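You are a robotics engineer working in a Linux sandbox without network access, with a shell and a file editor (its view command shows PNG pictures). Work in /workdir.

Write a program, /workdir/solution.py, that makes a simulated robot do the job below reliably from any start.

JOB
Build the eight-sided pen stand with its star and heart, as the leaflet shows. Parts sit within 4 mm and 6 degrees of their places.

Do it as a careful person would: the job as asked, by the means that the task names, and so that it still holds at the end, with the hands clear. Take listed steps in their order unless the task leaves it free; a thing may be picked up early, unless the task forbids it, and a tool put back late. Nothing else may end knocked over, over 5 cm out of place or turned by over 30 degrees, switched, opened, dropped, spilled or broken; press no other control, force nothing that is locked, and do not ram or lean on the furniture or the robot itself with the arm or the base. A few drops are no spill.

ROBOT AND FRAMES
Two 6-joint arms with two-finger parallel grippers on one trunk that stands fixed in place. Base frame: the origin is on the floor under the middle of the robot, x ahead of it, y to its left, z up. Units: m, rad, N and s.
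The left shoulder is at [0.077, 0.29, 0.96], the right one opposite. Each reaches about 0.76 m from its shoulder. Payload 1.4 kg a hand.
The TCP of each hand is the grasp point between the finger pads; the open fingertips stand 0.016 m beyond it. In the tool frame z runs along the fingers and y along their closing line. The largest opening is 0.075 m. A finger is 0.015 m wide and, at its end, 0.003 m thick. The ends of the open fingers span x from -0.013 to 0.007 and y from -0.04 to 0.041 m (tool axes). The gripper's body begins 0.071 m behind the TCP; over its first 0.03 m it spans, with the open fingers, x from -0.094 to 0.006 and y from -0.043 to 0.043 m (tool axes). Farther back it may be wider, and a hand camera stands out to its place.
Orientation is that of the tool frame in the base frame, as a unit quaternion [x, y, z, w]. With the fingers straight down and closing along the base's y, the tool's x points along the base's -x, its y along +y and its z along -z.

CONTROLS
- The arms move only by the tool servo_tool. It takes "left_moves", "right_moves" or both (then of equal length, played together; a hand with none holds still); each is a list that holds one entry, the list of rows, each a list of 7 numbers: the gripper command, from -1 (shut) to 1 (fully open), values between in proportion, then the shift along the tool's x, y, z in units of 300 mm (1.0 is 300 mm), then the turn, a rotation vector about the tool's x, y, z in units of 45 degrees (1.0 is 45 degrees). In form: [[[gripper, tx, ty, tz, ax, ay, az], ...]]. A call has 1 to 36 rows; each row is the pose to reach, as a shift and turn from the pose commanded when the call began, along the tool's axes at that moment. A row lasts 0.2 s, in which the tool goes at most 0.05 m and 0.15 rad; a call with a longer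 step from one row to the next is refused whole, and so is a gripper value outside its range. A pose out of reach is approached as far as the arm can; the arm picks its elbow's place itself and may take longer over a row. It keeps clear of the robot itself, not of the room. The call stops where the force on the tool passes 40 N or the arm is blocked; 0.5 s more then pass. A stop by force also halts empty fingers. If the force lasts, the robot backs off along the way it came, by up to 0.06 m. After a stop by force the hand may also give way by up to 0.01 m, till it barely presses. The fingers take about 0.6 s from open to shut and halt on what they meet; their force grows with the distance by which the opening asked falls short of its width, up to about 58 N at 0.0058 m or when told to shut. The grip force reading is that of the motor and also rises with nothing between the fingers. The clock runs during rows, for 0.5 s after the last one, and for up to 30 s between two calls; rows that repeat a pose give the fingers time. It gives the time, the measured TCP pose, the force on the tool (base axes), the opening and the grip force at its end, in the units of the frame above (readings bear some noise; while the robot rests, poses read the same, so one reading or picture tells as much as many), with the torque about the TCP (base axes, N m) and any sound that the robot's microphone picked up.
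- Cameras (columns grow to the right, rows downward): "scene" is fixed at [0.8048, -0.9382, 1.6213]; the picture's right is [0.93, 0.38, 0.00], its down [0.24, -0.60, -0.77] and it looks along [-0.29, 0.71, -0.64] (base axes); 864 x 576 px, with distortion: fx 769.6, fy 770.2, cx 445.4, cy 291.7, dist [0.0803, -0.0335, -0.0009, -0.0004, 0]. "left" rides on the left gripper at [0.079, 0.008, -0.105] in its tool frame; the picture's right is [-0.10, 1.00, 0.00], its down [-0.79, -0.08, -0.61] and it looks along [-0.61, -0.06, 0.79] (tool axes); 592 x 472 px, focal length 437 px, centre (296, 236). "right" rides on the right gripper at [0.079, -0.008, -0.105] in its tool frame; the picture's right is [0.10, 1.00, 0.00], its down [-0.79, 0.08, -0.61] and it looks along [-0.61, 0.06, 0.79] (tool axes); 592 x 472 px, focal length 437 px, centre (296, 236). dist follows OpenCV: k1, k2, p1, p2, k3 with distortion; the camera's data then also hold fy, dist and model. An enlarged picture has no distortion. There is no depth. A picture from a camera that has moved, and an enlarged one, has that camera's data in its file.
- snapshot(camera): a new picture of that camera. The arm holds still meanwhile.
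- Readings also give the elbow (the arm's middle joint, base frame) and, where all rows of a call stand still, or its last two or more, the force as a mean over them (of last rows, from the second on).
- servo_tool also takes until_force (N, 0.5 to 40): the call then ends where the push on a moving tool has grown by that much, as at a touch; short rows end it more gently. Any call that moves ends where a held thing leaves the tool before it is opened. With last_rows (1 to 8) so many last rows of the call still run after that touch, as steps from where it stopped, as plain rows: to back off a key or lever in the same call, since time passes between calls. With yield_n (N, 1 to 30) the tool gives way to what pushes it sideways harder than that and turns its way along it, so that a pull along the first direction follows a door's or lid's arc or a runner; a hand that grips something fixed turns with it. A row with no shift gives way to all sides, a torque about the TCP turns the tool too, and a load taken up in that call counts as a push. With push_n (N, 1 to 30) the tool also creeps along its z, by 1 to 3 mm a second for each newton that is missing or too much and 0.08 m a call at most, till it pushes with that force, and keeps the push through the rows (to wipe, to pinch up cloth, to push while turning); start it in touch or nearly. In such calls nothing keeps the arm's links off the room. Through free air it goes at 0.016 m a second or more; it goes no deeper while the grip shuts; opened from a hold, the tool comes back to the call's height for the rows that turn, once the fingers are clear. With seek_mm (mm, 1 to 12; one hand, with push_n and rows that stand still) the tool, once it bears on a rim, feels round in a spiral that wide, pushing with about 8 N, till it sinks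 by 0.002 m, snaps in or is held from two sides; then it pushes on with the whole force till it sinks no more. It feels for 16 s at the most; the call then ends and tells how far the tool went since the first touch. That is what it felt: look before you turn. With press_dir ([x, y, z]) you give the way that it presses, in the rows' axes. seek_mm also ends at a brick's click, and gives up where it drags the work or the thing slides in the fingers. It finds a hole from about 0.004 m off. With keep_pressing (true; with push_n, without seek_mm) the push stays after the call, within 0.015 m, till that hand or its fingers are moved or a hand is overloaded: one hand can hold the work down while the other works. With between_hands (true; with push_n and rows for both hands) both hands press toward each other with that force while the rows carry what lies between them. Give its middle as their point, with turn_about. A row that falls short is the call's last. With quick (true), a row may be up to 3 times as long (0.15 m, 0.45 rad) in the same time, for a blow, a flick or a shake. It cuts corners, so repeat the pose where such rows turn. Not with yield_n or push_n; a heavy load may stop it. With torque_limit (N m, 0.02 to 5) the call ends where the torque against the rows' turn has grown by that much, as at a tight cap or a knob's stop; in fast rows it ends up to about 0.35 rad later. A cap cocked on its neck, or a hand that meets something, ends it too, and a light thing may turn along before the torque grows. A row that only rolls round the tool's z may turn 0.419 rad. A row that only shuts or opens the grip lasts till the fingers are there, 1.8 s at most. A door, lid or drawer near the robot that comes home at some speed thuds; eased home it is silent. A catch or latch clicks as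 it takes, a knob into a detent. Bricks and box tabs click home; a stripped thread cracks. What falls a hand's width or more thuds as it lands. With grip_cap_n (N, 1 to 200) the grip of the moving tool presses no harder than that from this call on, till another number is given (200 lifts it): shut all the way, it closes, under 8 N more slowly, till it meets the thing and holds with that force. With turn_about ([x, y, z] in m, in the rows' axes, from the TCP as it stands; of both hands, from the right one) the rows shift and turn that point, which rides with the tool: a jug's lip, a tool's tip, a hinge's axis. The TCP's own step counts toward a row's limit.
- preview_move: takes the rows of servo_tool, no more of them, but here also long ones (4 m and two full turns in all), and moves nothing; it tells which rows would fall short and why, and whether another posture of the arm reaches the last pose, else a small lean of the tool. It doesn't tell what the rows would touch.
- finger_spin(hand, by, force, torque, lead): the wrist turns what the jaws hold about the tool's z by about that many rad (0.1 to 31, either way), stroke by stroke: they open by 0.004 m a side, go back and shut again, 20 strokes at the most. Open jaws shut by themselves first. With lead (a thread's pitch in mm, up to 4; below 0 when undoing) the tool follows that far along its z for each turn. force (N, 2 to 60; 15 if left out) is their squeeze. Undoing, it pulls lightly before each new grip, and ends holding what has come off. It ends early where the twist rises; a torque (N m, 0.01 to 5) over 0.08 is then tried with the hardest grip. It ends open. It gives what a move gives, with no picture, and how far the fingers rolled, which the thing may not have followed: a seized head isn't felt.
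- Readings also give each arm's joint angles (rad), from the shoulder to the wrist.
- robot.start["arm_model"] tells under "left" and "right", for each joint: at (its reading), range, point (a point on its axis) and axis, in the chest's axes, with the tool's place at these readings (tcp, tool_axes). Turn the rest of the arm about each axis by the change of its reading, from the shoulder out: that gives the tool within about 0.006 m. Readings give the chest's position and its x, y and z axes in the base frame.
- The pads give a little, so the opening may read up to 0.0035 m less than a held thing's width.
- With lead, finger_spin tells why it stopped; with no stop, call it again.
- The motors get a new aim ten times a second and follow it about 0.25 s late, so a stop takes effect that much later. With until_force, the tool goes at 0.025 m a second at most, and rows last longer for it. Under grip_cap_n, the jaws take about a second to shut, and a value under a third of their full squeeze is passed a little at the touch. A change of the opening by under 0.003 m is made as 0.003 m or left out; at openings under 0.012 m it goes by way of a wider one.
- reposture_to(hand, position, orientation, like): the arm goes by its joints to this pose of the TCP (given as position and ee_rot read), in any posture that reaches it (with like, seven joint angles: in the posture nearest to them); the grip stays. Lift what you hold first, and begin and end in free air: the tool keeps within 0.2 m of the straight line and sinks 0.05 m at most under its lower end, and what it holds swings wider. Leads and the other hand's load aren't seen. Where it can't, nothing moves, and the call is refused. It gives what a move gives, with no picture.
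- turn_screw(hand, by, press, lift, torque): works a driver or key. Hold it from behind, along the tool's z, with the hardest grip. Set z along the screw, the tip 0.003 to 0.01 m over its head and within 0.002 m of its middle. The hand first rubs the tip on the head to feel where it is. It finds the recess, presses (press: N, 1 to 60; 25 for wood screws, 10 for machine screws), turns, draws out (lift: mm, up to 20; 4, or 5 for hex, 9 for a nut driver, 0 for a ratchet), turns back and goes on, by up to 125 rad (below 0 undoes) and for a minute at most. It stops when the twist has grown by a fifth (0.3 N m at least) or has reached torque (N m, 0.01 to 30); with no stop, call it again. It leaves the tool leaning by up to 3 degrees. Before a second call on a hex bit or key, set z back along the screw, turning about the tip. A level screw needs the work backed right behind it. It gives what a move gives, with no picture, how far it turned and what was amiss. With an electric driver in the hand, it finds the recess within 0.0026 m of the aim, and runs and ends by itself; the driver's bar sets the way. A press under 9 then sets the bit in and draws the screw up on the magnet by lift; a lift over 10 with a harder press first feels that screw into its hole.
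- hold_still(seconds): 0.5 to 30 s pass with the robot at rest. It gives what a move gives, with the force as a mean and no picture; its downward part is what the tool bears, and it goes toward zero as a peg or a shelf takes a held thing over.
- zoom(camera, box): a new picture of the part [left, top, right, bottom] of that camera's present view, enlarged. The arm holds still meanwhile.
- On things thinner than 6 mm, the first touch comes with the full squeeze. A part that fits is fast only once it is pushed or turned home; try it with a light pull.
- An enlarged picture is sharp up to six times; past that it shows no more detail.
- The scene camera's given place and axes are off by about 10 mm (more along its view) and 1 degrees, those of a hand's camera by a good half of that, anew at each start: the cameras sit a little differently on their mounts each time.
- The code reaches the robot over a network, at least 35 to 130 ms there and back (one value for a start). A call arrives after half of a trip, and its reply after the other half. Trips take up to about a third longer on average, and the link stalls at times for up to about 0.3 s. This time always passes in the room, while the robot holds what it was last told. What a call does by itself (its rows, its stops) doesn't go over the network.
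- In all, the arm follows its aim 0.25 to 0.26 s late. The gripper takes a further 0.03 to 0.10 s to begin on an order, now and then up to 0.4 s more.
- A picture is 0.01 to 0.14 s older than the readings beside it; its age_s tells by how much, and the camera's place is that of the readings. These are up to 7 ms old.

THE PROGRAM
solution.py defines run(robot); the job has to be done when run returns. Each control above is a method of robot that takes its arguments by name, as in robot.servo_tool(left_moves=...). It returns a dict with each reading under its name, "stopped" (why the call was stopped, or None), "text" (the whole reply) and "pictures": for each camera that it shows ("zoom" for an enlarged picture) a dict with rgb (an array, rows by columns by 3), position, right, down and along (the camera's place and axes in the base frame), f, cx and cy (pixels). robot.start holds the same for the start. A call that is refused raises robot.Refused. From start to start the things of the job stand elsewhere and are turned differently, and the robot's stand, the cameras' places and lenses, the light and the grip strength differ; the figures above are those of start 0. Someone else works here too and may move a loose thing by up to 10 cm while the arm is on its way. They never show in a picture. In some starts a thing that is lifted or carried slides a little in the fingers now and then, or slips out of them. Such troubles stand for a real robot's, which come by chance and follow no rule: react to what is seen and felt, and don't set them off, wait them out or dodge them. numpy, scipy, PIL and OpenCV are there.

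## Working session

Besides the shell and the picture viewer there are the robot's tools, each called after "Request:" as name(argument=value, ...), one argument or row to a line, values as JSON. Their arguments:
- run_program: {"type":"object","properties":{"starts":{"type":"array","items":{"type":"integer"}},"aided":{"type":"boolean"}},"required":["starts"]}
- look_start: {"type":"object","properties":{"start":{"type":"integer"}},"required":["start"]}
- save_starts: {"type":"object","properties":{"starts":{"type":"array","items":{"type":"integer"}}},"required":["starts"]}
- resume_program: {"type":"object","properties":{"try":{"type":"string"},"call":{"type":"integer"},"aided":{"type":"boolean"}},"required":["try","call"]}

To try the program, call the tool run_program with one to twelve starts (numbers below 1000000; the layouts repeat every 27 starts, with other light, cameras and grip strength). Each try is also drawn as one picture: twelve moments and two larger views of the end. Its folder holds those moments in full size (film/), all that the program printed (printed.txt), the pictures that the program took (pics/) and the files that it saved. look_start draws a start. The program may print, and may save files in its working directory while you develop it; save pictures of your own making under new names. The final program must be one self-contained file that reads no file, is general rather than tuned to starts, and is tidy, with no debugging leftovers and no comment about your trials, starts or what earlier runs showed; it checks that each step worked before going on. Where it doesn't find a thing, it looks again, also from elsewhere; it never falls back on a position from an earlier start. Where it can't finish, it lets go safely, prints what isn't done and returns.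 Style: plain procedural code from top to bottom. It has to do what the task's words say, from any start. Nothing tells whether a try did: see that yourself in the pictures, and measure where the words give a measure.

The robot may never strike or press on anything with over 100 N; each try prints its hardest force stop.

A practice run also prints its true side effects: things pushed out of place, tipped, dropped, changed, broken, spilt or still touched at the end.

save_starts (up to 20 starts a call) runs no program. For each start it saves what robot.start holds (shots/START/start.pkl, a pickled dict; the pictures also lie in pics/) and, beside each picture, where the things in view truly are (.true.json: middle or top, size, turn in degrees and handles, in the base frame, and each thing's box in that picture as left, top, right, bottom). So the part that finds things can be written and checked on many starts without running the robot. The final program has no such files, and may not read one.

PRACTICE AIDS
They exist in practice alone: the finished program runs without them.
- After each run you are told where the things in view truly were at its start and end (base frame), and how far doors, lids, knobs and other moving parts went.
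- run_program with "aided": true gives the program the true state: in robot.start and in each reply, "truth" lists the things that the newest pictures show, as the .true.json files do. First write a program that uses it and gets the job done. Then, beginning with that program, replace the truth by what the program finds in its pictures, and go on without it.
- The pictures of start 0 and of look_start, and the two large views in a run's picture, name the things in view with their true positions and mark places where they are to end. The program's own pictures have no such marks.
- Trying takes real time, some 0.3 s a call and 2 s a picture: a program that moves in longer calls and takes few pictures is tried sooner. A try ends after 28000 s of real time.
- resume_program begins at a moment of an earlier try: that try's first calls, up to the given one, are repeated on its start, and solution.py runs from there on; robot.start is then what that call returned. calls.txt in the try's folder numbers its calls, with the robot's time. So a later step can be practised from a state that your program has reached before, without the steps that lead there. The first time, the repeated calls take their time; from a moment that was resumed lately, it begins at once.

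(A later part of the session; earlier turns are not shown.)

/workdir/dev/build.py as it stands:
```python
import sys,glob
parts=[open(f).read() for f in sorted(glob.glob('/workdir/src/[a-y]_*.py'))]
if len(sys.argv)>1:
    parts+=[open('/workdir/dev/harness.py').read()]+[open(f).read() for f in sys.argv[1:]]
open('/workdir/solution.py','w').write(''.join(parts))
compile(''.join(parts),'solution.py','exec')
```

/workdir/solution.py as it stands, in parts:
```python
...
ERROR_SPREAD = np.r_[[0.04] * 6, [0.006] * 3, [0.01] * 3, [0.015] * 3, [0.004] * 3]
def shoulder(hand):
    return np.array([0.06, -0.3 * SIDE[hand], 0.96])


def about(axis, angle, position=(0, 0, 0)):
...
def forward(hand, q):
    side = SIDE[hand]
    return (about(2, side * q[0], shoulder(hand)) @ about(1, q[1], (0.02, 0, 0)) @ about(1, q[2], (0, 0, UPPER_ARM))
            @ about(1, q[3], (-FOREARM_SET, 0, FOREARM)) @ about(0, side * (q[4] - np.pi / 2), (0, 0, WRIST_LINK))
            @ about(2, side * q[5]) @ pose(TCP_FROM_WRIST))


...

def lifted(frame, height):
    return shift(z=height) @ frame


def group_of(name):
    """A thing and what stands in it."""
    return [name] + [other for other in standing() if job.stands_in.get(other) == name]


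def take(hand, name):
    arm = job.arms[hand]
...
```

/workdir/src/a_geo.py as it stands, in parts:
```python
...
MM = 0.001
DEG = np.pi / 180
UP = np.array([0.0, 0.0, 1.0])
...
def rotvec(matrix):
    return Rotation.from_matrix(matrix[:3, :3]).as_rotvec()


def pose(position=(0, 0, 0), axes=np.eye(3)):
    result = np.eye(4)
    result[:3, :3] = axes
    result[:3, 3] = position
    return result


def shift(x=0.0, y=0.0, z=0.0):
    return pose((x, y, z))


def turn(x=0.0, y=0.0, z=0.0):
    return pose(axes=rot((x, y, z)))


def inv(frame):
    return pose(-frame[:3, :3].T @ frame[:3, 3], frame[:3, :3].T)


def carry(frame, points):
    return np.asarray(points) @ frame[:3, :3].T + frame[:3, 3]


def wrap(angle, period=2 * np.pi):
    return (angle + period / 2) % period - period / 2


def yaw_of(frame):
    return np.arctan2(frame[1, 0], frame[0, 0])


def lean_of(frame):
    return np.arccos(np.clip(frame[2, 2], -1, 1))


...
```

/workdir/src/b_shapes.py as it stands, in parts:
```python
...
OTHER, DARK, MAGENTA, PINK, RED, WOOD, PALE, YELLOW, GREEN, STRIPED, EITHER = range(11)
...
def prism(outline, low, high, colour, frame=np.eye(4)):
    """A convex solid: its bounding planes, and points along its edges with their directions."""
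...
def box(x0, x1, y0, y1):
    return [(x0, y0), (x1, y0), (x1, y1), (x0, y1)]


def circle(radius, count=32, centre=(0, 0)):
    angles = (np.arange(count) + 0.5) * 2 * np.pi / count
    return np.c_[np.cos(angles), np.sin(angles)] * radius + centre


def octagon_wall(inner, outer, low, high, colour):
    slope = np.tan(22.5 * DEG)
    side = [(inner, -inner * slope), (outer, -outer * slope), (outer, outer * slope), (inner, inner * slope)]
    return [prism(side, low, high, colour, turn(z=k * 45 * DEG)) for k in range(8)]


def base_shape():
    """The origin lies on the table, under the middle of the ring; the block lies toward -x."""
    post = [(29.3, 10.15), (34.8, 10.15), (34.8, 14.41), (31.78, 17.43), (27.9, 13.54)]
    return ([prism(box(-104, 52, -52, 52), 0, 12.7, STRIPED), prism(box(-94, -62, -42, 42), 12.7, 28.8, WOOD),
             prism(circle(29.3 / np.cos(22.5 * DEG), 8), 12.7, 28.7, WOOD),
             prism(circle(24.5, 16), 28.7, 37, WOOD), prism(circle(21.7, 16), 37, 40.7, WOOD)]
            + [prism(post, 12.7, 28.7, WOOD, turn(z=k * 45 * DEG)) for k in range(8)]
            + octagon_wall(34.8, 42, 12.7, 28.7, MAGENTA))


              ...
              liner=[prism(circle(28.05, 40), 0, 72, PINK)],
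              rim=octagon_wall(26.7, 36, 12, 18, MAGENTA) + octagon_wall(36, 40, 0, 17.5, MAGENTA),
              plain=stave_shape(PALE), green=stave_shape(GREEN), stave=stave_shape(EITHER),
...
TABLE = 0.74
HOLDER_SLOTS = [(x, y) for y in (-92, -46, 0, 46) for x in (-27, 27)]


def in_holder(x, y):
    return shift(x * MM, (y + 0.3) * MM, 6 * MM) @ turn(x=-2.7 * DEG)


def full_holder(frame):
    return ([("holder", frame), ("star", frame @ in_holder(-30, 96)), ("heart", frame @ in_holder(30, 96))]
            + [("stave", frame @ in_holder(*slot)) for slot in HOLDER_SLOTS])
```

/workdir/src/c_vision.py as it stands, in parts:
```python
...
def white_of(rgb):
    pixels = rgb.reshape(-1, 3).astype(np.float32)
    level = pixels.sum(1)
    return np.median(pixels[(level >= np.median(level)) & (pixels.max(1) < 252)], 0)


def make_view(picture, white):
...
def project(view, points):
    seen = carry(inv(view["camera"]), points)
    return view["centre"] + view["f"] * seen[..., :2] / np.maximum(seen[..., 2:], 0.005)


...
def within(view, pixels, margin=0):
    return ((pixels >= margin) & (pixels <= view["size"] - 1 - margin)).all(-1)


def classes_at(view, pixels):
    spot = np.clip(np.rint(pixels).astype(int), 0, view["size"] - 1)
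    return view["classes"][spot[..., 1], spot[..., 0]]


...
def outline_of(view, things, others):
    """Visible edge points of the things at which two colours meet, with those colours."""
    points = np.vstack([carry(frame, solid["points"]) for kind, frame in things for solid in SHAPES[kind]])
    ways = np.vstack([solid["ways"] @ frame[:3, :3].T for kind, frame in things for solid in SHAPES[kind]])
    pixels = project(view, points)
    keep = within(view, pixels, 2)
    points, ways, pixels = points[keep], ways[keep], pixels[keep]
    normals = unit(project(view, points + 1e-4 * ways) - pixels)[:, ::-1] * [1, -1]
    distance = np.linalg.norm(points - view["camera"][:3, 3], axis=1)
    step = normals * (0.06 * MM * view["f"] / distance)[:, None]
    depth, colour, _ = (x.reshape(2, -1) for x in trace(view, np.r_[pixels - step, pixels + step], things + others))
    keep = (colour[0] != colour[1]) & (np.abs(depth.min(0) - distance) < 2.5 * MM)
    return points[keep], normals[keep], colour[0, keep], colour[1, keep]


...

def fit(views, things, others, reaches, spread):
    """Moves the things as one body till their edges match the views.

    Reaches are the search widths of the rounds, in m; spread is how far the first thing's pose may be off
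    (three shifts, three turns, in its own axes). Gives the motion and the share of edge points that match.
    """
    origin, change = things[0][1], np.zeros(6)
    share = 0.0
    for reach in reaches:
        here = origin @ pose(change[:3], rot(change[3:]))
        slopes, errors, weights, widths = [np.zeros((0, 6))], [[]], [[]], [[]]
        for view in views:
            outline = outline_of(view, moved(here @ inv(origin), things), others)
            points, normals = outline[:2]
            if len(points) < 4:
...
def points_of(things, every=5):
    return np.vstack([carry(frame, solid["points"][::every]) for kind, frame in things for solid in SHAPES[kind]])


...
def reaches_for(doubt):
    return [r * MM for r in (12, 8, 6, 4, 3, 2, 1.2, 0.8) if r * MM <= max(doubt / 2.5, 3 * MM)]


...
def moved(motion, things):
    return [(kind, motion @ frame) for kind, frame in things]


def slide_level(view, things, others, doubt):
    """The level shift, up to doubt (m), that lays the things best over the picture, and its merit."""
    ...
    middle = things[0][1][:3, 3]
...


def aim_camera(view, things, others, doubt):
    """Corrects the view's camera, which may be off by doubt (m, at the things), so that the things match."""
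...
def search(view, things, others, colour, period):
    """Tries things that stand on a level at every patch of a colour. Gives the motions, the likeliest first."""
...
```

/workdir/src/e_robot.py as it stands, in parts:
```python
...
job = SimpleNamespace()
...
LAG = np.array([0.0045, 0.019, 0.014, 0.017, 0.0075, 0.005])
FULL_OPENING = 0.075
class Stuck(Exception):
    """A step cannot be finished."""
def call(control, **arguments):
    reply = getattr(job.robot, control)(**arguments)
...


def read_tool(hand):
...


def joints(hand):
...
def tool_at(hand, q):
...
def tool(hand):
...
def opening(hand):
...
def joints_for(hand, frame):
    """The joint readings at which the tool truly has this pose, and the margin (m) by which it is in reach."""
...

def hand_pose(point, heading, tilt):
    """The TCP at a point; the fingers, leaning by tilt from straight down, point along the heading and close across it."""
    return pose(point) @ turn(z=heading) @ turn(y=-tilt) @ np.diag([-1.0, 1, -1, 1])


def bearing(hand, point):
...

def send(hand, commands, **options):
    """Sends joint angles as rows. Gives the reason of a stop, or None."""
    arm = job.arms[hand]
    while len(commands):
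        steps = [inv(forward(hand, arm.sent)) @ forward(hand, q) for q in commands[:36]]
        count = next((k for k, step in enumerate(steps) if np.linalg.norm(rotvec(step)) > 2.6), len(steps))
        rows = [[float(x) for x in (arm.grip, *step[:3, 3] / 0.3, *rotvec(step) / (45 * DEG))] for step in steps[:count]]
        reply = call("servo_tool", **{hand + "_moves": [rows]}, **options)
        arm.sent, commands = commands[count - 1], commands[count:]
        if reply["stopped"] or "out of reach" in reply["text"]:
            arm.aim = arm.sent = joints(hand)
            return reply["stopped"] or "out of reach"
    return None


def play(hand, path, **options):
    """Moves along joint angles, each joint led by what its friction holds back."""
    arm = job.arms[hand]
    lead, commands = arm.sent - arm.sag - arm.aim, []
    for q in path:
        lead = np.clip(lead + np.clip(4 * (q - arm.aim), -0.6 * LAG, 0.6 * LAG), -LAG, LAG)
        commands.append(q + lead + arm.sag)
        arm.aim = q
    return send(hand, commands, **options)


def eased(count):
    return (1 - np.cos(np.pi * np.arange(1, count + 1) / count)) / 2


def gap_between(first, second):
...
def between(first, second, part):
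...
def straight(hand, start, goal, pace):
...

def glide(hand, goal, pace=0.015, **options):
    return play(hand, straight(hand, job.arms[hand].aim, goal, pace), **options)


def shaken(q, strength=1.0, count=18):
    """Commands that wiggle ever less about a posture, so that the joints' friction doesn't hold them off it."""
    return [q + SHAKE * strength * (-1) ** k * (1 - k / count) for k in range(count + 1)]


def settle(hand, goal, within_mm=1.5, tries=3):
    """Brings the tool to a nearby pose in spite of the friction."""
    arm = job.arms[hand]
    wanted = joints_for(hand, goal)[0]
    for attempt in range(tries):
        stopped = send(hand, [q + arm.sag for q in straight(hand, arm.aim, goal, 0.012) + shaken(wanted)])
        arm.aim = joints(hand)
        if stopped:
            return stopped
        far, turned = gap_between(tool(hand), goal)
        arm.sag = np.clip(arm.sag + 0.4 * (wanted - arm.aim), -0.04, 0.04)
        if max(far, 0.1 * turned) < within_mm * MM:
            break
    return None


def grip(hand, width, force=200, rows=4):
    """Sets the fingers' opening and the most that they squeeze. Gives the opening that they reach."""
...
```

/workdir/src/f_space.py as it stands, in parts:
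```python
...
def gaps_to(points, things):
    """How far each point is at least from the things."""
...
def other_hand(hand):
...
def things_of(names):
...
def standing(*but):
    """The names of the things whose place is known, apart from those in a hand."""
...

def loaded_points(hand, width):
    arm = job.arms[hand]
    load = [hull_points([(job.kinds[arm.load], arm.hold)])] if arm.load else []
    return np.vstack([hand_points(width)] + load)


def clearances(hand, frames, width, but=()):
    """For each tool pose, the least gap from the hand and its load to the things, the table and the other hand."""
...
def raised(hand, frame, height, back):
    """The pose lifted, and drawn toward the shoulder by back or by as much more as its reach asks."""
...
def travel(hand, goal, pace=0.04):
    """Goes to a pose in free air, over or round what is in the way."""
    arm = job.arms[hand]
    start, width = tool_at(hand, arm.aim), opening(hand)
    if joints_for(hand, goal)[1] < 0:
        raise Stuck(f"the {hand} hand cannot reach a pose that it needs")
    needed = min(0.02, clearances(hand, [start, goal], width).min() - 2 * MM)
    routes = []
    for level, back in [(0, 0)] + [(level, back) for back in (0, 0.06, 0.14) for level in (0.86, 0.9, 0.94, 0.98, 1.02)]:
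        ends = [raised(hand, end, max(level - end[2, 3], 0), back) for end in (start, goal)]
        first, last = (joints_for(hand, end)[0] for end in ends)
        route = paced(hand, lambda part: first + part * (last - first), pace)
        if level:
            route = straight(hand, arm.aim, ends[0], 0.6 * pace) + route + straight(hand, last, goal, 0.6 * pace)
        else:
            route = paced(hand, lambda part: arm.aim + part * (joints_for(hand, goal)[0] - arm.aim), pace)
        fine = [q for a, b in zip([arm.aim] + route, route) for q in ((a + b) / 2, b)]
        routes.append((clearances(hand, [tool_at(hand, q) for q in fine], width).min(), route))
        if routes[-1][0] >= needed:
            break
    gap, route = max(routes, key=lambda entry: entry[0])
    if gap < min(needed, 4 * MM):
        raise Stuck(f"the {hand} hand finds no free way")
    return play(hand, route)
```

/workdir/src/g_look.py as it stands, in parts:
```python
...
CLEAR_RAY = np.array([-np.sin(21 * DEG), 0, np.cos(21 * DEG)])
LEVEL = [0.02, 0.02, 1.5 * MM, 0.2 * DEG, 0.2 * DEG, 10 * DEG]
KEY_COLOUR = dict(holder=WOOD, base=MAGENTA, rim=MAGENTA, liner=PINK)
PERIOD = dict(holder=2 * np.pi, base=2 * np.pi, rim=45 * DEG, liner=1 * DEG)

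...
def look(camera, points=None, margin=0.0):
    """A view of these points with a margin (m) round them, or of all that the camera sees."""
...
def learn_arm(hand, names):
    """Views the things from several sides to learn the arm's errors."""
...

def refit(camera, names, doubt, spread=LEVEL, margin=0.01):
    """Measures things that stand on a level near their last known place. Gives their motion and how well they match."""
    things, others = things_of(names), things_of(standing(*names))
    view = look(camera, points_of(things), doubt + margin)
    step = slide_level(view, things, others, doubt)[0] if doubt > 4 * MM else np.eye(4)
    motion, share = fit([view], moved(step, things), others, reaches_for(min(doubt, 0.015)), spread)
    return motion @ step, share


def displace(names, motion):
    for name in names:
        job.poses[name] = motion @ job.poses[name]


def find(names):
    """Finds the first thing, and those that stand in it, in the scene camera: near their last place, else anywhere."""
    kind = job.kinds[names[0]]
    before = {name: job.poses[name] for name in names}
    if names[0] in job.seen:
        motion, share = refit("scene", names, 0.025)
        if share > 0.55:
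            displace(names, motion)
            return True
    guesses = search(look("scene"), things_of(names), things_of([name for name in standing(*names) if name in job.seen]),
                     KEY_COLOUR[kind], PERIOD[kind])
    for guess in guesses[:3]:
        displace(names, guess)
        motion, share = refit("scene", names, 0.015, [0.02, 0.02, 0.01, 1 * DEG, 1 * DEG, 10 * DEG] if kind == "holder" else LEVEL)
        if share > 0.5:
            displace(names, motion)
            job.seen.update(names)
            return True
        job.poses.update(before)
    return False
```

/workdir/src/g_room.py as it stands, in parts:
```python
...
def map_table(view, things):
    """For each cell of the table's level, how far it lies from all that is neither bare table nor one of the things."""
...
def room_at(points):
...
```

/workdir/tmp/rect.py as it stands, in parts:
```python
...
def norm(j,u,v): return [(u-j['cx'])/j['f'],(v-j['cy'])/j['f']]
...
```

```bash
cd /workdir && cp -r src /workdir/tmp/src_ctx3 && python3 - <<'EOF'
import re
def sub(f,a,b,n=1):
    s=open(f).read(); assert a in s,(f,a); open(f,'w').write(s.replace(a,b) if n==0 else s.replace(a,b,n))
f='src/b_shapes.py'
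sub(f,'''    return ([prism(box(-104, 52, -52, 52), 0, 12.7, STRIPED), prism(box(-94, -62, -42, 42), 12.7, 28.8, WOOD),
             prism(circle(29.3 / np.cos(22.5 * DEG), 8), 12.7, 28.7, WOOD),
             prism(circle(24.5, 16), 28.7, 37, WOOD), prism(circle(21.7, 16), 37, 40.7, WOOD)]
            + [prism(post, 12.7, 28.7, WOOD, turn(z=k * 45 * DEG)) for k in range(8)]
            + octagon_wall(34.8, 42, 12.7, 28.7, MAGENTA))''','''    return ([prism(box(-104, 52, -52, 52), 0, 13.6, STRIPED), prism(box(-94, -62, -42, 42), 13.6, 29.6, WOOD),
             prism(circle(29.3 / np.cos(22.5 * DEG), 8), 13.6, 29.6, WOOD),
             prism(circle(24.5, 16), 29.6, 37.8, WOOD), prism(circle(21.7, 16), 37.8, 41.4, WOOD)]
            + [prism(post, 13.6, 29.6, WOOD, turn(z=k * 45 * DEG)) for k in range(8)]
            + octagon_wall(34.8, 42, 13.6, 29.6, MAGENTA))''')
sub(f,'octagon_wall(26.7, 36, 12, 18, MAGENTA) + octagon_wall(36, 40, 0, 17.5, MAGENTA)','octagon_wall(26.5, 36, 11, 17.6, MAGENTA) + octagon_wall(36, 40, 0, 17.5, MAGENTA)')
sub(f,'''def in_holder(x, y):
    return shift(x * MM, (y + 0.3) * MM, 6 * MM) @ turn(x=-2.7 * DEG)
''','''def in_holder(x, y):
    return shift(x * MM, (y + 0.3) * MM, 6 * MM) @ SLOUCH
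''')
sub(f,'HOLDER_SLOTS = [(x, y) for y in (-92, -46, 0, 46) for x in (-27, 27)]','''HOLDER_SLOTS = [(x, y) for x in (27, -27) for y in (-92, -46, 0, 46)]
SLOUCH = turn(x=-2.7 * DEG)''')
f='src/c_vision.py'
sub(f,'''    keep = within(view, pixels, 2)
''','''    keep = within(view, pixels, 2) & (classes_at(view, pixels) != DARK)
''')
sub(f,'def fit(views, things, others, reaches, spread):','def fit(views, things, others, reaches, spread, pivot=None):')
sub(f,'''    Reaches are the search widths of the rounds, in m; spread is how far the first thing's pose may be off
    (three shifts, three turns, in its own axes). Gives the motion and the share of edge points that match.
    """
    origin, change = things[0][1], np.zeros(6)''','''    Reaches are the search widths of the rounds, in m; spread is how far the pivot, or else the first thing, may be off
    (three shifts, three turns, in its own axes). Gives the motion and the share of edge points that match.
    """
    origin, change = things[0][1] if pivot is None else pivot, np.zeros(6)''')
f='src/a_geo.py'
sub(f,'''def lean_of(frame):''','''def heading_of(tool_pose):
    """The level direction in which the fingers lean."""
    return np.arctan2(-tool_pose[0, 1], tool_pose[1, 1])


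def lean_of(frame):''')
sub(f,'''def inv(frame):''','''def lifted(frame, height):
    return shift(z=height) @ frame


def inv(frame):''')
f='src/e_robot.py'
s=open(f).read()
a=s.index('def send('); b=s.index('def eased')
s=s[:a]+'''def send(hand, commands, **options):
    """Sends joint angles as rows."""
    arm = job.arms[hand]
    while len(commands):
        steps = [inv(forward(hand, arm.sent)) @ forward(hand, q) for q in commands[:36]]
        count = next((k for k, step in enumerate(steps) if np.linalg.norm(rotvec(step)) > 2.6), len(steps))
        rows = [[float(x) for x in (arm.grip, *step[:3, 3] / 0.3, *rotvec(step) / (45 * DEG))] for step in steps[:count]]
        reply = call("servo_tool", **{hand + "_moves": [rows]}, **options)
        arm.sent, commands = commands[count - 1], commands[count:]
        if reply["stopped"] or "out of reach" in reply["text"]:
            arm.aim = arm.sent = joints(hand)
            raise Stuck(f"the {hand} arm was stopped: {reply['stopped'] or 'out of reach'}")


def play(hand, path):
    """Moves along joint angles, each joint led by what its friction holds back."""
    arm = job.arms[hand]
    lead, commands = arm.sent - arm.sag - arm.aim, []
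    for q in path:
        lead = np.clip(lead + np.clip(4 * (q - arm.aim), -0.6 * LAG, 0.6 * LAG), -LAG, LAG)
        commands.append(q + lead + arm.sag)
        arm.aim = q
    send(hand, commands)


'''+s[b:]
a=s.index('def glide('); b=s.index('def shaken')
s=s[:a]+'''def glide(hand, goal, pace=0.015):
    play(hand, straight(hand, job.arms[hand].aim, goal, pace))


def step_through(hand, *goals, pace=0.003):
    """Moves through these poses in short, even steps."""
    start, path = tool_at(hand, job.arms[hand].aim), []
    for goal in goals:
        far, turned = gap_between(start, goal)
        count = max(3, int(np.ceil(max(far, turned / 3) / pace)))
        path += [joints_for(hand, between(start, goal, (k + 1) / count))[0] for k in range(count)]
        start = goal
    play(hand, path)


'''+s[b:]
s=s.replace('''        stopped = send(hand, [q + arm.sag for q in straight(hand, arm.aim, goal, 0.012) + shaken(wanted)])
        arm.aim = joints(hand)
        if stopped:
            return stopped
''','''        send(hand, [q + arm.sag for q in straight(hand, arm.aim, goal, 0.012) + shaken(wanted)])
        arm.aim = joints(hand)
''').replace('''            break
    return None
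''','''            return
''').replace('def settle(hand, goal, within_mm=1.5, tries=3):','def settle(hand, goal, within_mm=1.5, tries=2):').replace('for attempt in range(tries)','for _ in range(tries)')
s=s.replace('''def hand_pose(point''','''def in_reach(hand, frames):
    return all(joints_for(hand, frame)[1] > 6 * MM for frame in frames)


def hand_pose(point''')
open(f,'w').write(s)
f='src/f_space.py'
sub(f,'fine = [q for a, b in zip([arm.aim] + route, route) for q in ((a + b) / 2, b)]','fine = [a + part * (b - a) for a, b in zip([arm.aim] + route, route) for part in (1 / 3, 2 / 3, 1)]')
sub(f,'    return play(hand, route)','    play(hand, route)')
sub(f,'''def loaded_points(''','''def group_of(name):
    """A thing and what stands in it."""
    return [name] + [other for other in standing() if job.stands_in.get(other) == name]


def loaded_points(''')
f='src/g_look.py'
sub(f,'LEVEL = [0.02, 0.02, 1.5 * MM, 0.2 * DEG, 0.2 * DEG, 10 * DEG]','LEVEL = [0.02, 0.02, 1e-6, 1e-5, 1e-5, 10 * DEG]')
sub(f,'PERIOD = dict(holder=2 * np.pi, base=2 * np.pi, rim=45 * DEG, liner=1 * DEG)','''PERIOD = dict(holder=2 * np.pi, base=2 * np.pi, rim=45 * DEG, liner=1 * DEG, plain=np.pi, green=np.pi, star=np.pi, heart=np.pi)''')
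s=open(f).read()
a=s.index('def refit(')
s=s[:a]+'''def displace(names, motion):
    for name in names:
        job.poses[name] = motion @ job.poses[name]


def refit(camera, name, doubt, spread=LEVEL):
    """Measures a thing on the table, and what stands in it, near its last known place. Gives whether it is there."""
    names = group_of(name)
    things, others = things_of(names), things_of(standing(*names))
    view = look(camera, points_of(things), doubt + 0.01)
    step = slide_level(view, things, others, doubt)[0] if doubt > 4 * MM else np.eye(4)
    things = moved(step, things)
    if name == "base":
        things, others = things[:1], others + things[1:]
    motion, share = fit([view], things, others, reaches_for(min(doubt, 0.015)), spread)
    if share > 0.5:
        displace(names, motion @ step)
    return share > 0.5


def find(name, spread=LEVEL):
    """Finds a thing, and what stands in it, anywhere in the scene camera's picture. Gives whether it is there."""
    names = group_of(name)
    before = {member: job.poses[member] for member in names}
    for guess in search(look("scene"), things_of(names), things_of(standing(*names)), KEY_COLOUR[name], PERIOD[name])[:3]:
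        displace(names, guess)
        if refit("scene", name, 0.015, spread):
            return True
        job.poses.update(before)
    return False


def locate(name):
    """Makes sure of where a thing on the table is."""
    if not refit("scene", name, 0.02) and not find(name):
        raise Stuck(f"the {name} is not to be seen")
'''
open(f,'w').write(s)
EOF
cat > src/h_start.py <<'EOF'


# ---------------------------------------------------------------- getting ready

STAVES = [f"stave {k}" for k in range(8)]


def begin(robot):
    job.robot, job.reading = robot, robot.start
    job.arms, job.lenses, job.poses, job.kinds, job.stands_in = {}, {}, {}, {}, {}
    job.focus = np.array([0.55, -0.1, TABLE])
    for camera, picture in robot.start["pictures"].items():
        white = white_of(picture["rgb"])
        view = make_view(picture, white)
        job.lenses[camera] = dict(white=white, f=view["f"], centre=view["centre"], size=view["size"])
        if camera == "scene":
            job.scene_camera = view["camera"]
        else:
            job.arms[camera] = SimpleNamespace(
                aim=joints(camera), sent=joints(camera), grip=1.0, sag=np.zeros(6), errors=np.zeros(len(ERROR_SPREAD)),
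                load=None, hold=None, mount=inv(read_tool(camera)) @ view["camera"], sightings=[], tips=None)


def park(hand):
    """Draws a hand back, out of the other's way, with its camera on the place of the work."""
    arm = job.arms[hand]
    spot = shoulder(hand) + 0.26 * turn(z=-18 * DEG)[:3, 0] + 0.04 * UP
    goal = hand_pose(spot, np.arctan2(*(job.focus - spot)[1::-1]), 15 * DEG)
    if gap_between(tool_at(hand, arm.aim), goal)[0] > 0.02:
        travel(hand, goal)
    if not arm.load and opening(hand) < 0.07:
        grip(hand, FULL_OPENING)


def find_holder():
    """Finds the holder, and by it corrects the scene camera and tells the plain staves from the green ones."""
    names = ["holder", "star", "heart"] + STAVES
    for name, (kind, frame) in zip(names, full_holder(shift(z=TABLE))):
        job.kinds[name], job.poses[name] = kind, frame
    job.stands_in = {name: "holder" for name in names[1:]}
    if not find("holder", [0.02, 0.02, 0.01, 1 * DEG, 1 * DEG, 10 * DEG]):
        raise Stuck("the holder is not to be seen")
    seen = job.poses["holder"]
    levelling = about(2, yaw_of(seen), (*seen[:2, 3], TABLE)) @ inv(seen)
    job.scene_camera = levelling @ job.scene_camera
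    displace(names, levelling)
    view = look("scene", points_of(things_of(names)), 0.01)
    aim_camera(view, things_of(names), [], 0.015)
    job.scene_camera = view["camera"]
    upper_half = np.outer(np.arange(70, 110, 4) * MM, UP)
    greenness = [np.mean(classes_at(view, project(view, carry(job.poses[name], upper_half))) == GREEN) for name in STAVES]
    for rank, k in enumerate(np.argsort(greenness)):
        job.kinds[STAVES[k]] = "plain" if rank < 4 else "green"


def survey():
    job.poses.clear()
    park("right")
    park("left")
    find_holder()
    for name in ("liner", "base", "rim"):
        job.kinds[name], job.poses[name] = name, shift(z=TABLE)
        if not find(name):
            raise Stuck(f"the {name} is not to be seen")
    job.room = map_table(look("scene"), things_of(standing()))
    choose_work_place()
    for hand in ("left", "right"):
        learn_arm(hand, ["holder", "base", "liner"] + group_of("holder")[1:])
        park(hand)
EOF
cat > src/i_handle.py <<'EOF'


# ---------------------------------------------------------------- taking hold, measuring what is held, letting go

PAD = np.array([-4.5, 0, 5.5]) * MM
# For each kind of thing: the opening to come down with, its width between the fingers (mm), and the squeeze (N).
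GRIPS = dict(liner=(75, 56, 8), rim=(30, 13.5, 30), plain=(26, 3, 200), green=(26, 3, 200), star=(26, 4, 200), heart=(26, 4, 200))
GRIP_HEIGHT = dict(plain=107, green=107, star=112, heart=66)


def pad_pose(point, heading, tilt):
    """As hand_pose, with the middle of the finger pads at the point."""
    return hand_pose(point, heading, tilt) @ pose(-PAD)


def load_pose(hand):
    return tool(hand) @ job.arms[hand].hold


def tool_for(hand, frame):
    """The tool pose that gives the load this pose."""
    return frame @ inv(job.arms[hand].hold)


def facing(hand, name, hold, spot):
    """The spot, turned as far as the thing's symmetry allows so that the hand points away from its shoulder."""
    period = PERIOD[job.kinds[name]]
    return spot @ turn(z=period * round(wrap(bearing(hand, spot[:3, 3]) - heading_of(spot @ inv(hold))) / period))


def upright(name):
    """The pose that a thing takes when the fingers close on it."""
    return about(2, yaw_of(job.poses[name]), job.poses[name][:3, 3])


def grasps_on(hand, name):
    """Tool poses in which to take a part, the best first."""
    kind, frame = job.kinds[name], upright(name)
    way = bearing(hand, frame[:3, 3])
    if kind == "liner":
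        return [pad_pose(carry(frame, (0, 0, 0.056 + 0.0003 * (tilt - 45))), way + swing * DEG, tilt * DEG)
                for tilt in range(45, 71, 5) for swing in (0, 20, -20, 40, -40)]
    if kind == "rim":
        frame = frame @ turn(z=45 * DEG * round(wrap(way - yaw_of(frame)) / (45 * DEG)))
        flats = [frame @ turn(z=swing * DEG) for swing in (0, 45, -45)]
        return [pad_pose(carry(flat, np.array([2.3, side * 33.3, 20]) * MM), yaw_of(flat), tilt * DEG)
                for flat in flats for tilt in (45, 50, 55) for side in (1, -1)]
    return [pad_pose(carry(frame, np.array([3, 0, GRIP_HEIGHT[kind]]) * MM), yaw_of(frame), tilt * DEG) for tilt in range(35, 61, 5)]


def choose_grasp(hand, name, spot):
    """A grasp that is clear and in reach both where the part is and where it is to go; None if there is none."""
    width = GRIPS[job.kinds[name]][0] * MM
    for grasp in grasps_on(hand, name):
        hold = inv(grasp) @ upright(name)
        there = facing(hand, name, hold, spot) @ inv(hold)
        poses = [grasp, lifted(grasp, 0.03), there, lifted(there, 0.04), there @ turn(y=-5 * DEG)]
        if (in_reach(hand, poses) and clearances(hand, poses[:2], width, [name]).min() > 3 * MM
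                and clearances(hand, [there], width, [name] + group_of("base"))[0] > 3 * MM):
            return grasp
    return None


def pinch(hand, name, grasp, width, force):
    """Comes down on a grasp and shuts the fingers, which have to stop at about this width."""
    settle(hand, lifted(grasp, 0.024))
    step_through(hand, grasp, pace=0.004)
    if abs(grip(hand, 0, force, 4 if force > 10 else 8) - width) > max(2 * MM, 0.2 * width):
        raise Stuck(f"the {hand} hand missed the {job.kinds[name]}")


def pick(hand, names, spot):
    """Lifts one of these parts, held so that it can be put at the spot."""
    arm = job.arms[hand]
    if arm.load:
        return
    support = job.stands_in.get(names[0], names[0])
    locate(support)
    name, grasp = next(((name, grasp) for name in names for grasp in [choose_grasp(hand, name, spot)] if grasp is not None), (None, None))
    if name is None:
        raise Stuck(f"the {hand} hand cannot reach the {job.kinds[names[0]]} part")
    wide, width, force = GRIPS[job.kinds[name]]
    relative = inv(upright(name)) @ grasp
    grip(hand, wide * MM)
    travel(hand, raised(hand, grasp, 0.045, 0.03 if name == "liner" else 0.0))
    before = job.poses[support]
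    if not refit("scene" if support == "holder" else hand, support, 0.02) or gap_between(before, job.poses[support])[0] > 0.015:
        raise Stuck(f"the {support} is not where it was")
    grasp = upright(name) @ relative
    pinch(hand, name, grasp, width * MM, force)
    arm.load, arm.hold = name, inv(tool(hand)) @ upright(name)
    job.stands_in.pop(name, None)
    step_through(hand, lifted(grasp, 0.02), raised(hand, grasp, 0.04, 0), pace=0.006)


def stand_views(cameras, points, doubt, others):
    """Views of the base and these points, each matched to the base. The scene camera tells if the base has moved."""
    views = []
    for camera in cameras:
        base = things_of(["base"])
        ring = carry(job.poses["base"], np.c_[circle(0.055, 8), np.full(8, 0.02)])
        view = look(camera, np.vstack([ring, points]), doubt + 6 * MM)
        if camera == "scene":
            motion, share = fit([view], base, others, reaches_for(2.5 * doubt), LEVEL)
            if share < 0.4:
                raise Stuck("the base is not where it was")
            displace(group_of("base"), motion)
        else:
            share = aim_camera(view, base, others, 8 * MM)
        if share >= 0.4:
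            views.append(view)
    return views


def measure_load(hand, doubt):
    """Measures where the load is beside the base, through the scene camera and that of the other hand."""
    arm = job.arms[hand]
    load = [(job.kinds[arm.load], load_pose(hand))]
    views = stand_views(["scene", other_hand(hand)], points_of(load), doubt, things_of(standing("base")) + load)
    spread = [doubt] * 3 + [doubt / 0.5, doubt / 0.06, doubt / 0.5]
    motion, share = fit(views, load, things_of(standing()), reaches_for(2.5 * doubt), spread, tool(hand) @ pose(PAD))
    if share < 0.3:
        raise Stuck(f"the {job.kinds[arm.load]} part is not where the {hand} hand should hold it")
    arm.hold = inv(tool(hand)) @ motion @ load[0][1]


def let_go(hand, width, place):
    """Opens the fingers, rises, and notes the load's place."""
    arm = job.arms[hand]
    here = tool(hand)
    job.poses[arm.load], arm.load = place, None
    grip(hand, width)
    step_through(hand, lifted(here, 0.02), raised(hand, here, 0.05, 0), pace=0.006)
EOF
cat > src/j_base.py <<'EOF'


# ---------------------------------------------------------------- sliding and turning the base
# The left hand sets staves whose faces lie along its arm, so the base is turned for each pair of pockets.
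# A turn of the base is told by the direction of its block, counted from the left arm's direction.

PLATE = prism(box(-104, 52, -52, 52), 6, 6.1, 0)["points"][:-4:12]
RADIUS = dict(liner=28 * MM, rim=43 * MM)
BLOCK_TURNS = (0, -90, -45, -135)


def plate_points(frames):
    return np.vstack([carry(frame, PLATE) for frame in frames])


def work_pose(block, across=None):
    """The base's pose beside the holder for a turn of it."""
    for along in np.arange(0.135, 0.2, 0.005):
        ring = carry(job.poses["holder"], (along, job.across if across is None else across, 0))
        frame = about(2, bearing("left", ring) + (block + 180) * DEG, ring)
        if gaps_to(plate_points([frame]), things_of(["holder"])).min() > 0.01:
            break
    return frame


def work_sweep(across=None):
    return [work_pose(block, across) for block in range(0, -136, -15)]


def choose_work_place():
    """Picks the place along the holder at which the base has most room to turn."""
    job.across = max(np.arange(-0.08, 0.05, 0.01), key=lambda across: min(
        room_at(plate_points(work_sweep(across))).min(), 0.035) - 0.1 * abs(across + 0.03))
    job.focus = work_pose(-90)[:3, 3]


def loose_parts():
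    return [name for name in standing() if name in RADIUS and name not in job.stands_in]


def in_the_way(name, path):
    centre = job.poses[name][None, :3, 3] + 6 * MM * UP
    gaps = np.linalg.norm(plate_points(path) - centre, axis=1).reshape(len(path), -1).min(1) - RADIUS[name]
    return gaps.min() < min(0.012, gaps[0] - 2 * MM)


def base_routes(goal):
    """Ways for the base to slide to a goal, turning either way round about some place."""
    start = job.poses["base"]
    swing = wrap(yaw_of(goal) - yaw_of(start))
    first, last = start[:3, 3], goal[:3, 3]
    grid = [carry(job.poses["holder"], (x, y, 0)) for x in np.arange(0.14, 0.33, 0.03) for y in np.arange(-0.11, 0.08, 0.03)]
    for via in [(first + last) / 2, first, last] + grid:
        for angle in (swing, swing - np.copysign(2 * np.pi, swing)):
            for share in (0.5, 0):
                stops = np.array([(*first, 0), (*via, share * angle), (*via, (1 - share) * angle), (*last, angle)])
                lengths = np.r_[0, np.cumsum(np.linalg.norm(np.diff(stops, axis=0) * (1, 1, 1, 0.1), axis=1) + 1e-6)]
                marks = np.linspace(0, lengths[-1], int(lengths[-1] / 0.008) + 3)
                rows = np.array([np.interp(marks, lengths, column) for column in stops.T]).T
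                yield lengths[-1], [about(2, yaw_of(start) + row[3], row[:3]) for row in rows]


def plan_slide(goal):
    """The base's poses on the shortest way that is clear of the holder and the table's limits, and of loose parts if it can."""
    def cost(route):
        length, path = route
        points = plate_points(path)
        gaps = np.minimum(room_at(points) - 5 * MM, gaps_to(points, things_of(["holder"]))).reshape(len(path), -1).min(1)
        farthest = max(np.hypot(*(frame[:3, 3] - shoulder("right"))[:2]) for frame in path[1:])
        return (length + 60 * max(min(0.008, gaps[0]) - gaps.min(), 0) + 20 * max(farthest - 0.69, 0)
                + 0.3 * sum(in_the_way(name, path) for name in loose_parts()))
    return min(base_routes(goal), key=cost)[1]


def set_aside(name, path):
    """Puts a loose part on a free spot, away from these poses of the base and from the hand that slides it."""
    spots = np.array([(x, y, TABLE) for x in np.arange(0.2, 0.8, 0.015) for y in np.arange(-0.55, 0.3, 0.015)])
    obstacles = [("base", frame) for frame in path[::2]] + things_of(standing(name))
    distance = np.linalg.norm((spots - shoulder("right"))[:, :2], axis=1)
    margins = [room_at(spots) - RADIUS[name], gaps_to(spots + 6 * MM * UP, obstacles) - RADIUS[name] - 0.01, 0.69 - distance, distance - 0.42]
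    if name == "liner":
        wrists = [frame[:3, 3] - 0.11 * turn(z=bearing("right", frame[:3, 3]))[:3, 0] for frame in path]
        margins.append(cKDTree(wrists).query(spots)[0] - 0.07)
    merit = np.minimum(np.min(margins, 0), 0.025) - 0.04 * np.linalg.norm(spots - job.poses[name][:3, 3], axis=1)
    if np.min(margins, 0)[merit.argmax()] < 0:
        raise Stuck(f"there is no free place for the {name}")
    spot = pose(spots[merit.argmax()])
    pick("right", [name], spot)
    spot = facing("right", name, job.arms["right"].hold, spot)
    travel("right", raised("right", tool_for("right", spot), 0.04, 0))
    step_through("right", tool_for("right", lifted(spot, 0.02)), tool_for("right", lifted(spot, -1.5 * MM)))
    let_go("right", GRIPS[name][0] * MM, spot)
    park("right")
    locate(name)


def base_grasps():
    """Ways to hold the base: by a stave that stands in it, else by its boss. Each as (thing, tool pose, width, opening, force)."""
    staves = [name for name in group_of("base") if name in STAVES]
    for name in staves:
        frame = job.poses[name]
        for quarter in range(4):
            heading, width = yaw_of(frame) + quarter * 90 * DEG, (0.003, 0.019)[quarter % 2]
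            if abs(wrap(heading - bearing("right", frame[:3, 3]))) < 80 * DEG:
                for tilt in (35, 45, 55):
                    yield name, pad_pose(carry(frame, (0, 0, 0.107)), heading, tilt * DEG), width, width + 0.02, 200
    if group_of("base") == ["base"]:
        boss = carry(job.poses["base"], (0, 0, 0.043))
        for tilt in range(35, 61, 5):
            for swing in sorted(range(-60, 61, 15), key=abs):
                yield "base", pad_pose(boss, bearing("right", boss) + swing * DEG, tilt * DEG), 0.047, FULL_OPENING, 30


def plan_stroke(path):
    """The grasp with which the right hand gets the base farthest along the path, and how many poses that is."""
    best, best_merit = (None, 0), 0
    for choice in base_grasps():
        name, grasp, _, wide, _ = choice
        tools = [frame @ inv(path[0]) @ grasp for frame in path]
        count = next((k for k, frame in enumerate(tools) if not in_reach("right", [frame, lifted(frame, 0.03)])), len(path))
        gap = clearances("right", [grasp], wide, [name])[0]
        if count + 1 <= best_merit or count < 2 or gap < 1 * MM:
            continue
        count = int(np.cumprod(clearances("right", tools[:count], wide, group_of("base")) > 8 * MM).sum())
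        merit = count + min(gap, 0.006) / 0.01
        if count > 1 and merit > best_merit:
            best, best_merit = (choice, count), merit
    return best


def slide_base(choice, path):
    """Takes hold of the base, slides it along these poses and lets go where it has got to."""
    name, grasp, width, wide, force = choice
    relative = inv(job.poses["base"]) @ grasp
    grip("right", wide)
    travel("right", raised("right", grasp, 0.045, 0))
    if not refit("scene", "base", 0.02) or gap_between(path[0], job.poses["base"])[0] > 0.012:
        raise Stuck("the base is not where it was")
    pinch("right", name, job.poses["base"] @ relative, width, force)
    relative = inv(job.poses["base"]) @ tool("right")
    job.arms["right"].aim = joints("right")
    play("right", [joints_for("right", lifted(frame @ relative, 1.5 * MM))[0] for frame in path + path[-1:]])
    displace(group_of("base"), path[-1] @ inv(job.poses["base"]))
    if name != "base" and refit("scene", "base", 0.02):
        step_through("right", job.poses["base"] @ relative)
    here = tool("right")
    grip("right", min(wide, width + 0.014) if name != "base" else wide)
    step_through("right", lifted(here, 0.02), raised("right", here, 0.05, 0), pace=0.006)


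def bring_base(block):
    """Gets the base to its place beside the holder, turned as asked, with no loose part where it has to turn."""
    for _ in range(7):
        locate("base")
        goal = work_pose(block)
        far, turned = gap_between(job.poses["base"], goal)
        if far < 0.015 and turned < 7 * DEG:
            return
        park("left")
        for name in loose_parts():
            locate(name)
        path = plan_slide(goal)
        choice, count = plan_stroke(path)
        blocking = [name for name in loose_parts() if in_the_way(name, path) or (name == "liner" and count < min(len(path), 5))]
        if blocking:
            set_aside(blocking[0], path + work_sweep())
        elif choice is None:
            raise Stuck("the right hand gets no hold on the base")
        else:
            slide_base(choice, path[:count])
            park("right")
    raise Stuck("the base does not get to its place")
EOF
cat > src/k_build.py <<'EOF'


# ---------------------------------------------------------------- the leaflet's steps

MOUTH, SEAT_DEPTH, RIM_SEAT = 29.6 * MM, 16 * MM, 117 * MM
SLOTS = dict(star=shift(-78 * MM, 24 * MM, MOUTH), heart=shift(-78 * MM, -24 * MM, MOUTH))
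SIDE_STEPS = (0, -1, 1, 0, -2, 2, -1, 1, -3, 3)


def pocket(angle):
    """The mouth of the pocket that lies in this direction (degrees) from the ring's middle, in the base's axes."""
    return turn(z=angle * DEG) @ shift(32.05 * MM, 0, MOUTH) @ turn(z=90 * DEG)


def target(hand, seat):
    """A place on the base, turned to suit the way that the hand holds its load."""
    arm = job.arms[hand]
    return facing(hand, arm.load, arm.hold, job.poses["base"] @ seat)


def offset_from(hand, seat):
    """Where the load is from a place on the base, in mm."""
    return (inv(target(hand, seat)) @ load_pose(hand))[:3, 3] / MM


def seat_load(hand, seat, width):
    job.stands_in[job.arms[hand].load] = "base"
    let_go(hand, width, target(hand, seat))


def lower_onto(seat, free):
    """Lowers the right hand's load onto a seat, from the height (m) at which it is free of it."""
    def at(height):
        return tool_for("right", lifted(target("right", seat), height))

    park("left")
    travel("right", raised("right", at(free), 0.03, 0))
    measure_load("right", 8 * MM)
    for _ in range(4):
        settle("right", at(free + 9 * MM))
        measure_load("right", 3 * MM)
        if np.hypot(*offset_from("right", seat)[:2]) > 2.5:
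            continue
        step_through("right", at(-2 * MM), pace=0.002)
        measure_load("right", 3 * MM)
        if offset_from("right", seat)[2] < 3 and lean_of(load_pose("right")) < 4 * DEG:
            return seat_load("right", seat, GRIPS[job.arms["right"].load][0] * MM)
        step_through("right", lifted(tool("right"), free + 5 * MM))
    raise Stuck(f"the {job.arms['right'].load} does not go down on its seat")


def insert(mouth, outward, half_width, lean):
    """Puts the foot of the left hand's load into a narrow hole: far corner first, with light taps till it finds the way in."""
    def at(x, y, z, leaning):
        low_corner = half_width * np.sin(leaning * lean * DEG)
        return tool_for("left", target("left", mouth) @ pose(np.array([x, y, z + low_corner]) * MM)
                        @ turn(-outward * leaning * 2 * DEG, leaning * lean * DEG, 0))

    park("right")
    travel("left", raised("left", at(-3, 26 * outward, 0, 0), 0.024, 0))
    measure_load("left", 8 * MM)
    step_through("left", at(-3, 12 * outward, 14, 1), pace=0.006)
    for side in SIDE_STEPS:
        settle("left", at(-3, side + 5 * outward, 12, 1))
        step_through("left", at(-3, side, 6, 1))
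        measure_load("left", 2 * MM)
        step_through("left", at(-3, side, -2, 1), at(-1.5, side, -8, 0.8), pace=0.002)
        if offset_from("left", mouth)[2] < -2:
            step_through("left", at(0, 0, -10, 0.2), at(0, 0, -14, 0))
            if offset_from("left", mouth)[2] < -8:
                return seat_load("left", lifted(mouth, -SEAT_DEPTH), 0.014)
        step_through("left", at(-3, side, 10, 1), pace=0.004)
    raise Stuck(f"the {job.kinds[job.arms['left'].load]} part does not go into its hole")


def place_base():
    """Brings the base beside the holder, at the nearer of the two turns for the plain staves."""
    locate("base")
    job.turns = sorted(BLOCK_TURNS[:2], key=lambda block: gap_between(job.poses["base"], work_pose(block))[1]) + list(BLOCK_TURNS[2:])
    bring_base(job.turns[0])


def fit_liner():
    pick("right", ["liner"], job.poses["base"] @ shift(z=MOUTH))
    lower_onto(shift(z=MOUTH), 12 * MM)
    park("right")


def fit_stave(number):
    block, outward = job.turns[number // 2], (1, -1)[number % 2]
    kind = "plain" if block % 90 == 0 else "green"
    mouth = pocket(90 * outward - block - 180)
    bring_base(block)
    pick("left", [name for name in group_of("holder") if job.kinds[name] == kind], job.poses["base"] @ lifted(mouth, -SEAT_DEPTH))
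    insert(mouth, outward, 9.75, 5)


def fit_rim():
    park("left")
    locate("base")
    pick("right", ["rim"], job.poses["base"] @ shift(z=RIM_SEAT))
    lower_onto(shift(z=RIM_SEAT), 11 * MM)
    park("right")


def fit_ornament(name):
    locate("base")
    pick("left", [name], job.poses["base"] @ lifted(SLOTS[name], -SEAT_DEPTH))
    insert(SLOTS[name], 0, 4.75, 10)


STEPS = ([("the parts are found", survey, ()), ("the base is in reach", place_base, ()), ("the liner is on", fit_liner, ())]
         + [(f"stave {number + 1} is in", fit_stave, (number,)) for number in range(8)]
         + [("the rim is on", fit_rim, ()), ("the star is in", fit_ornament, ("star",)), ("the heart is in", fit_ornament, ("heart",))])


def regroup():
    """After a mishap: frees the hands and draws them back."""
    for hand, arm in job.arms.items():
        if arm.load and opening(hand) < 0.4 * GRIPS[job.kinds[arm.load]][1] * MM:
            arm.load = None
        if not arm.load and arm.grip == -1:
            grip(hand, opening(hand) + 0.02)
        if tool(hand)[2, 3] < 0.95:
            here = tool(hand)
            step_through(hand, raised(hand, here, 0.025, 0), raised(hand, here, 0.05, 0), pace=0.006)
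        send(hand, shaken(arm.sent))
        arm.aim = joints(hand)
        arm.sent = arm.aim + arm.sag
        park(hand)


def attempt(step, arguments):
    """Does a step, and again after a mishap. Gives whether it is done."""
    for number in range(4):
        try:
            if number:
                regroup()
            step(*arguments)
            return True
        except (Stuck, job.robot.Refused) as trouble:
            print("Trouble:", trouble)
    return False
EOF
cat > src/y_run.py <<'EOF'


def run(robot):
    begin(robot)
    for number, (_, step, arguments) in enumerate(STEPS):
        if not attempt(step, arguments):
            print("Not so:", "; ".join(aim for aim, _, _ in STEPS[number:]))
            break
    attempt(regroup, ())
EOF
python3 dev/build.py && wc -l solution.py
```

```text
1405 solution.py
```

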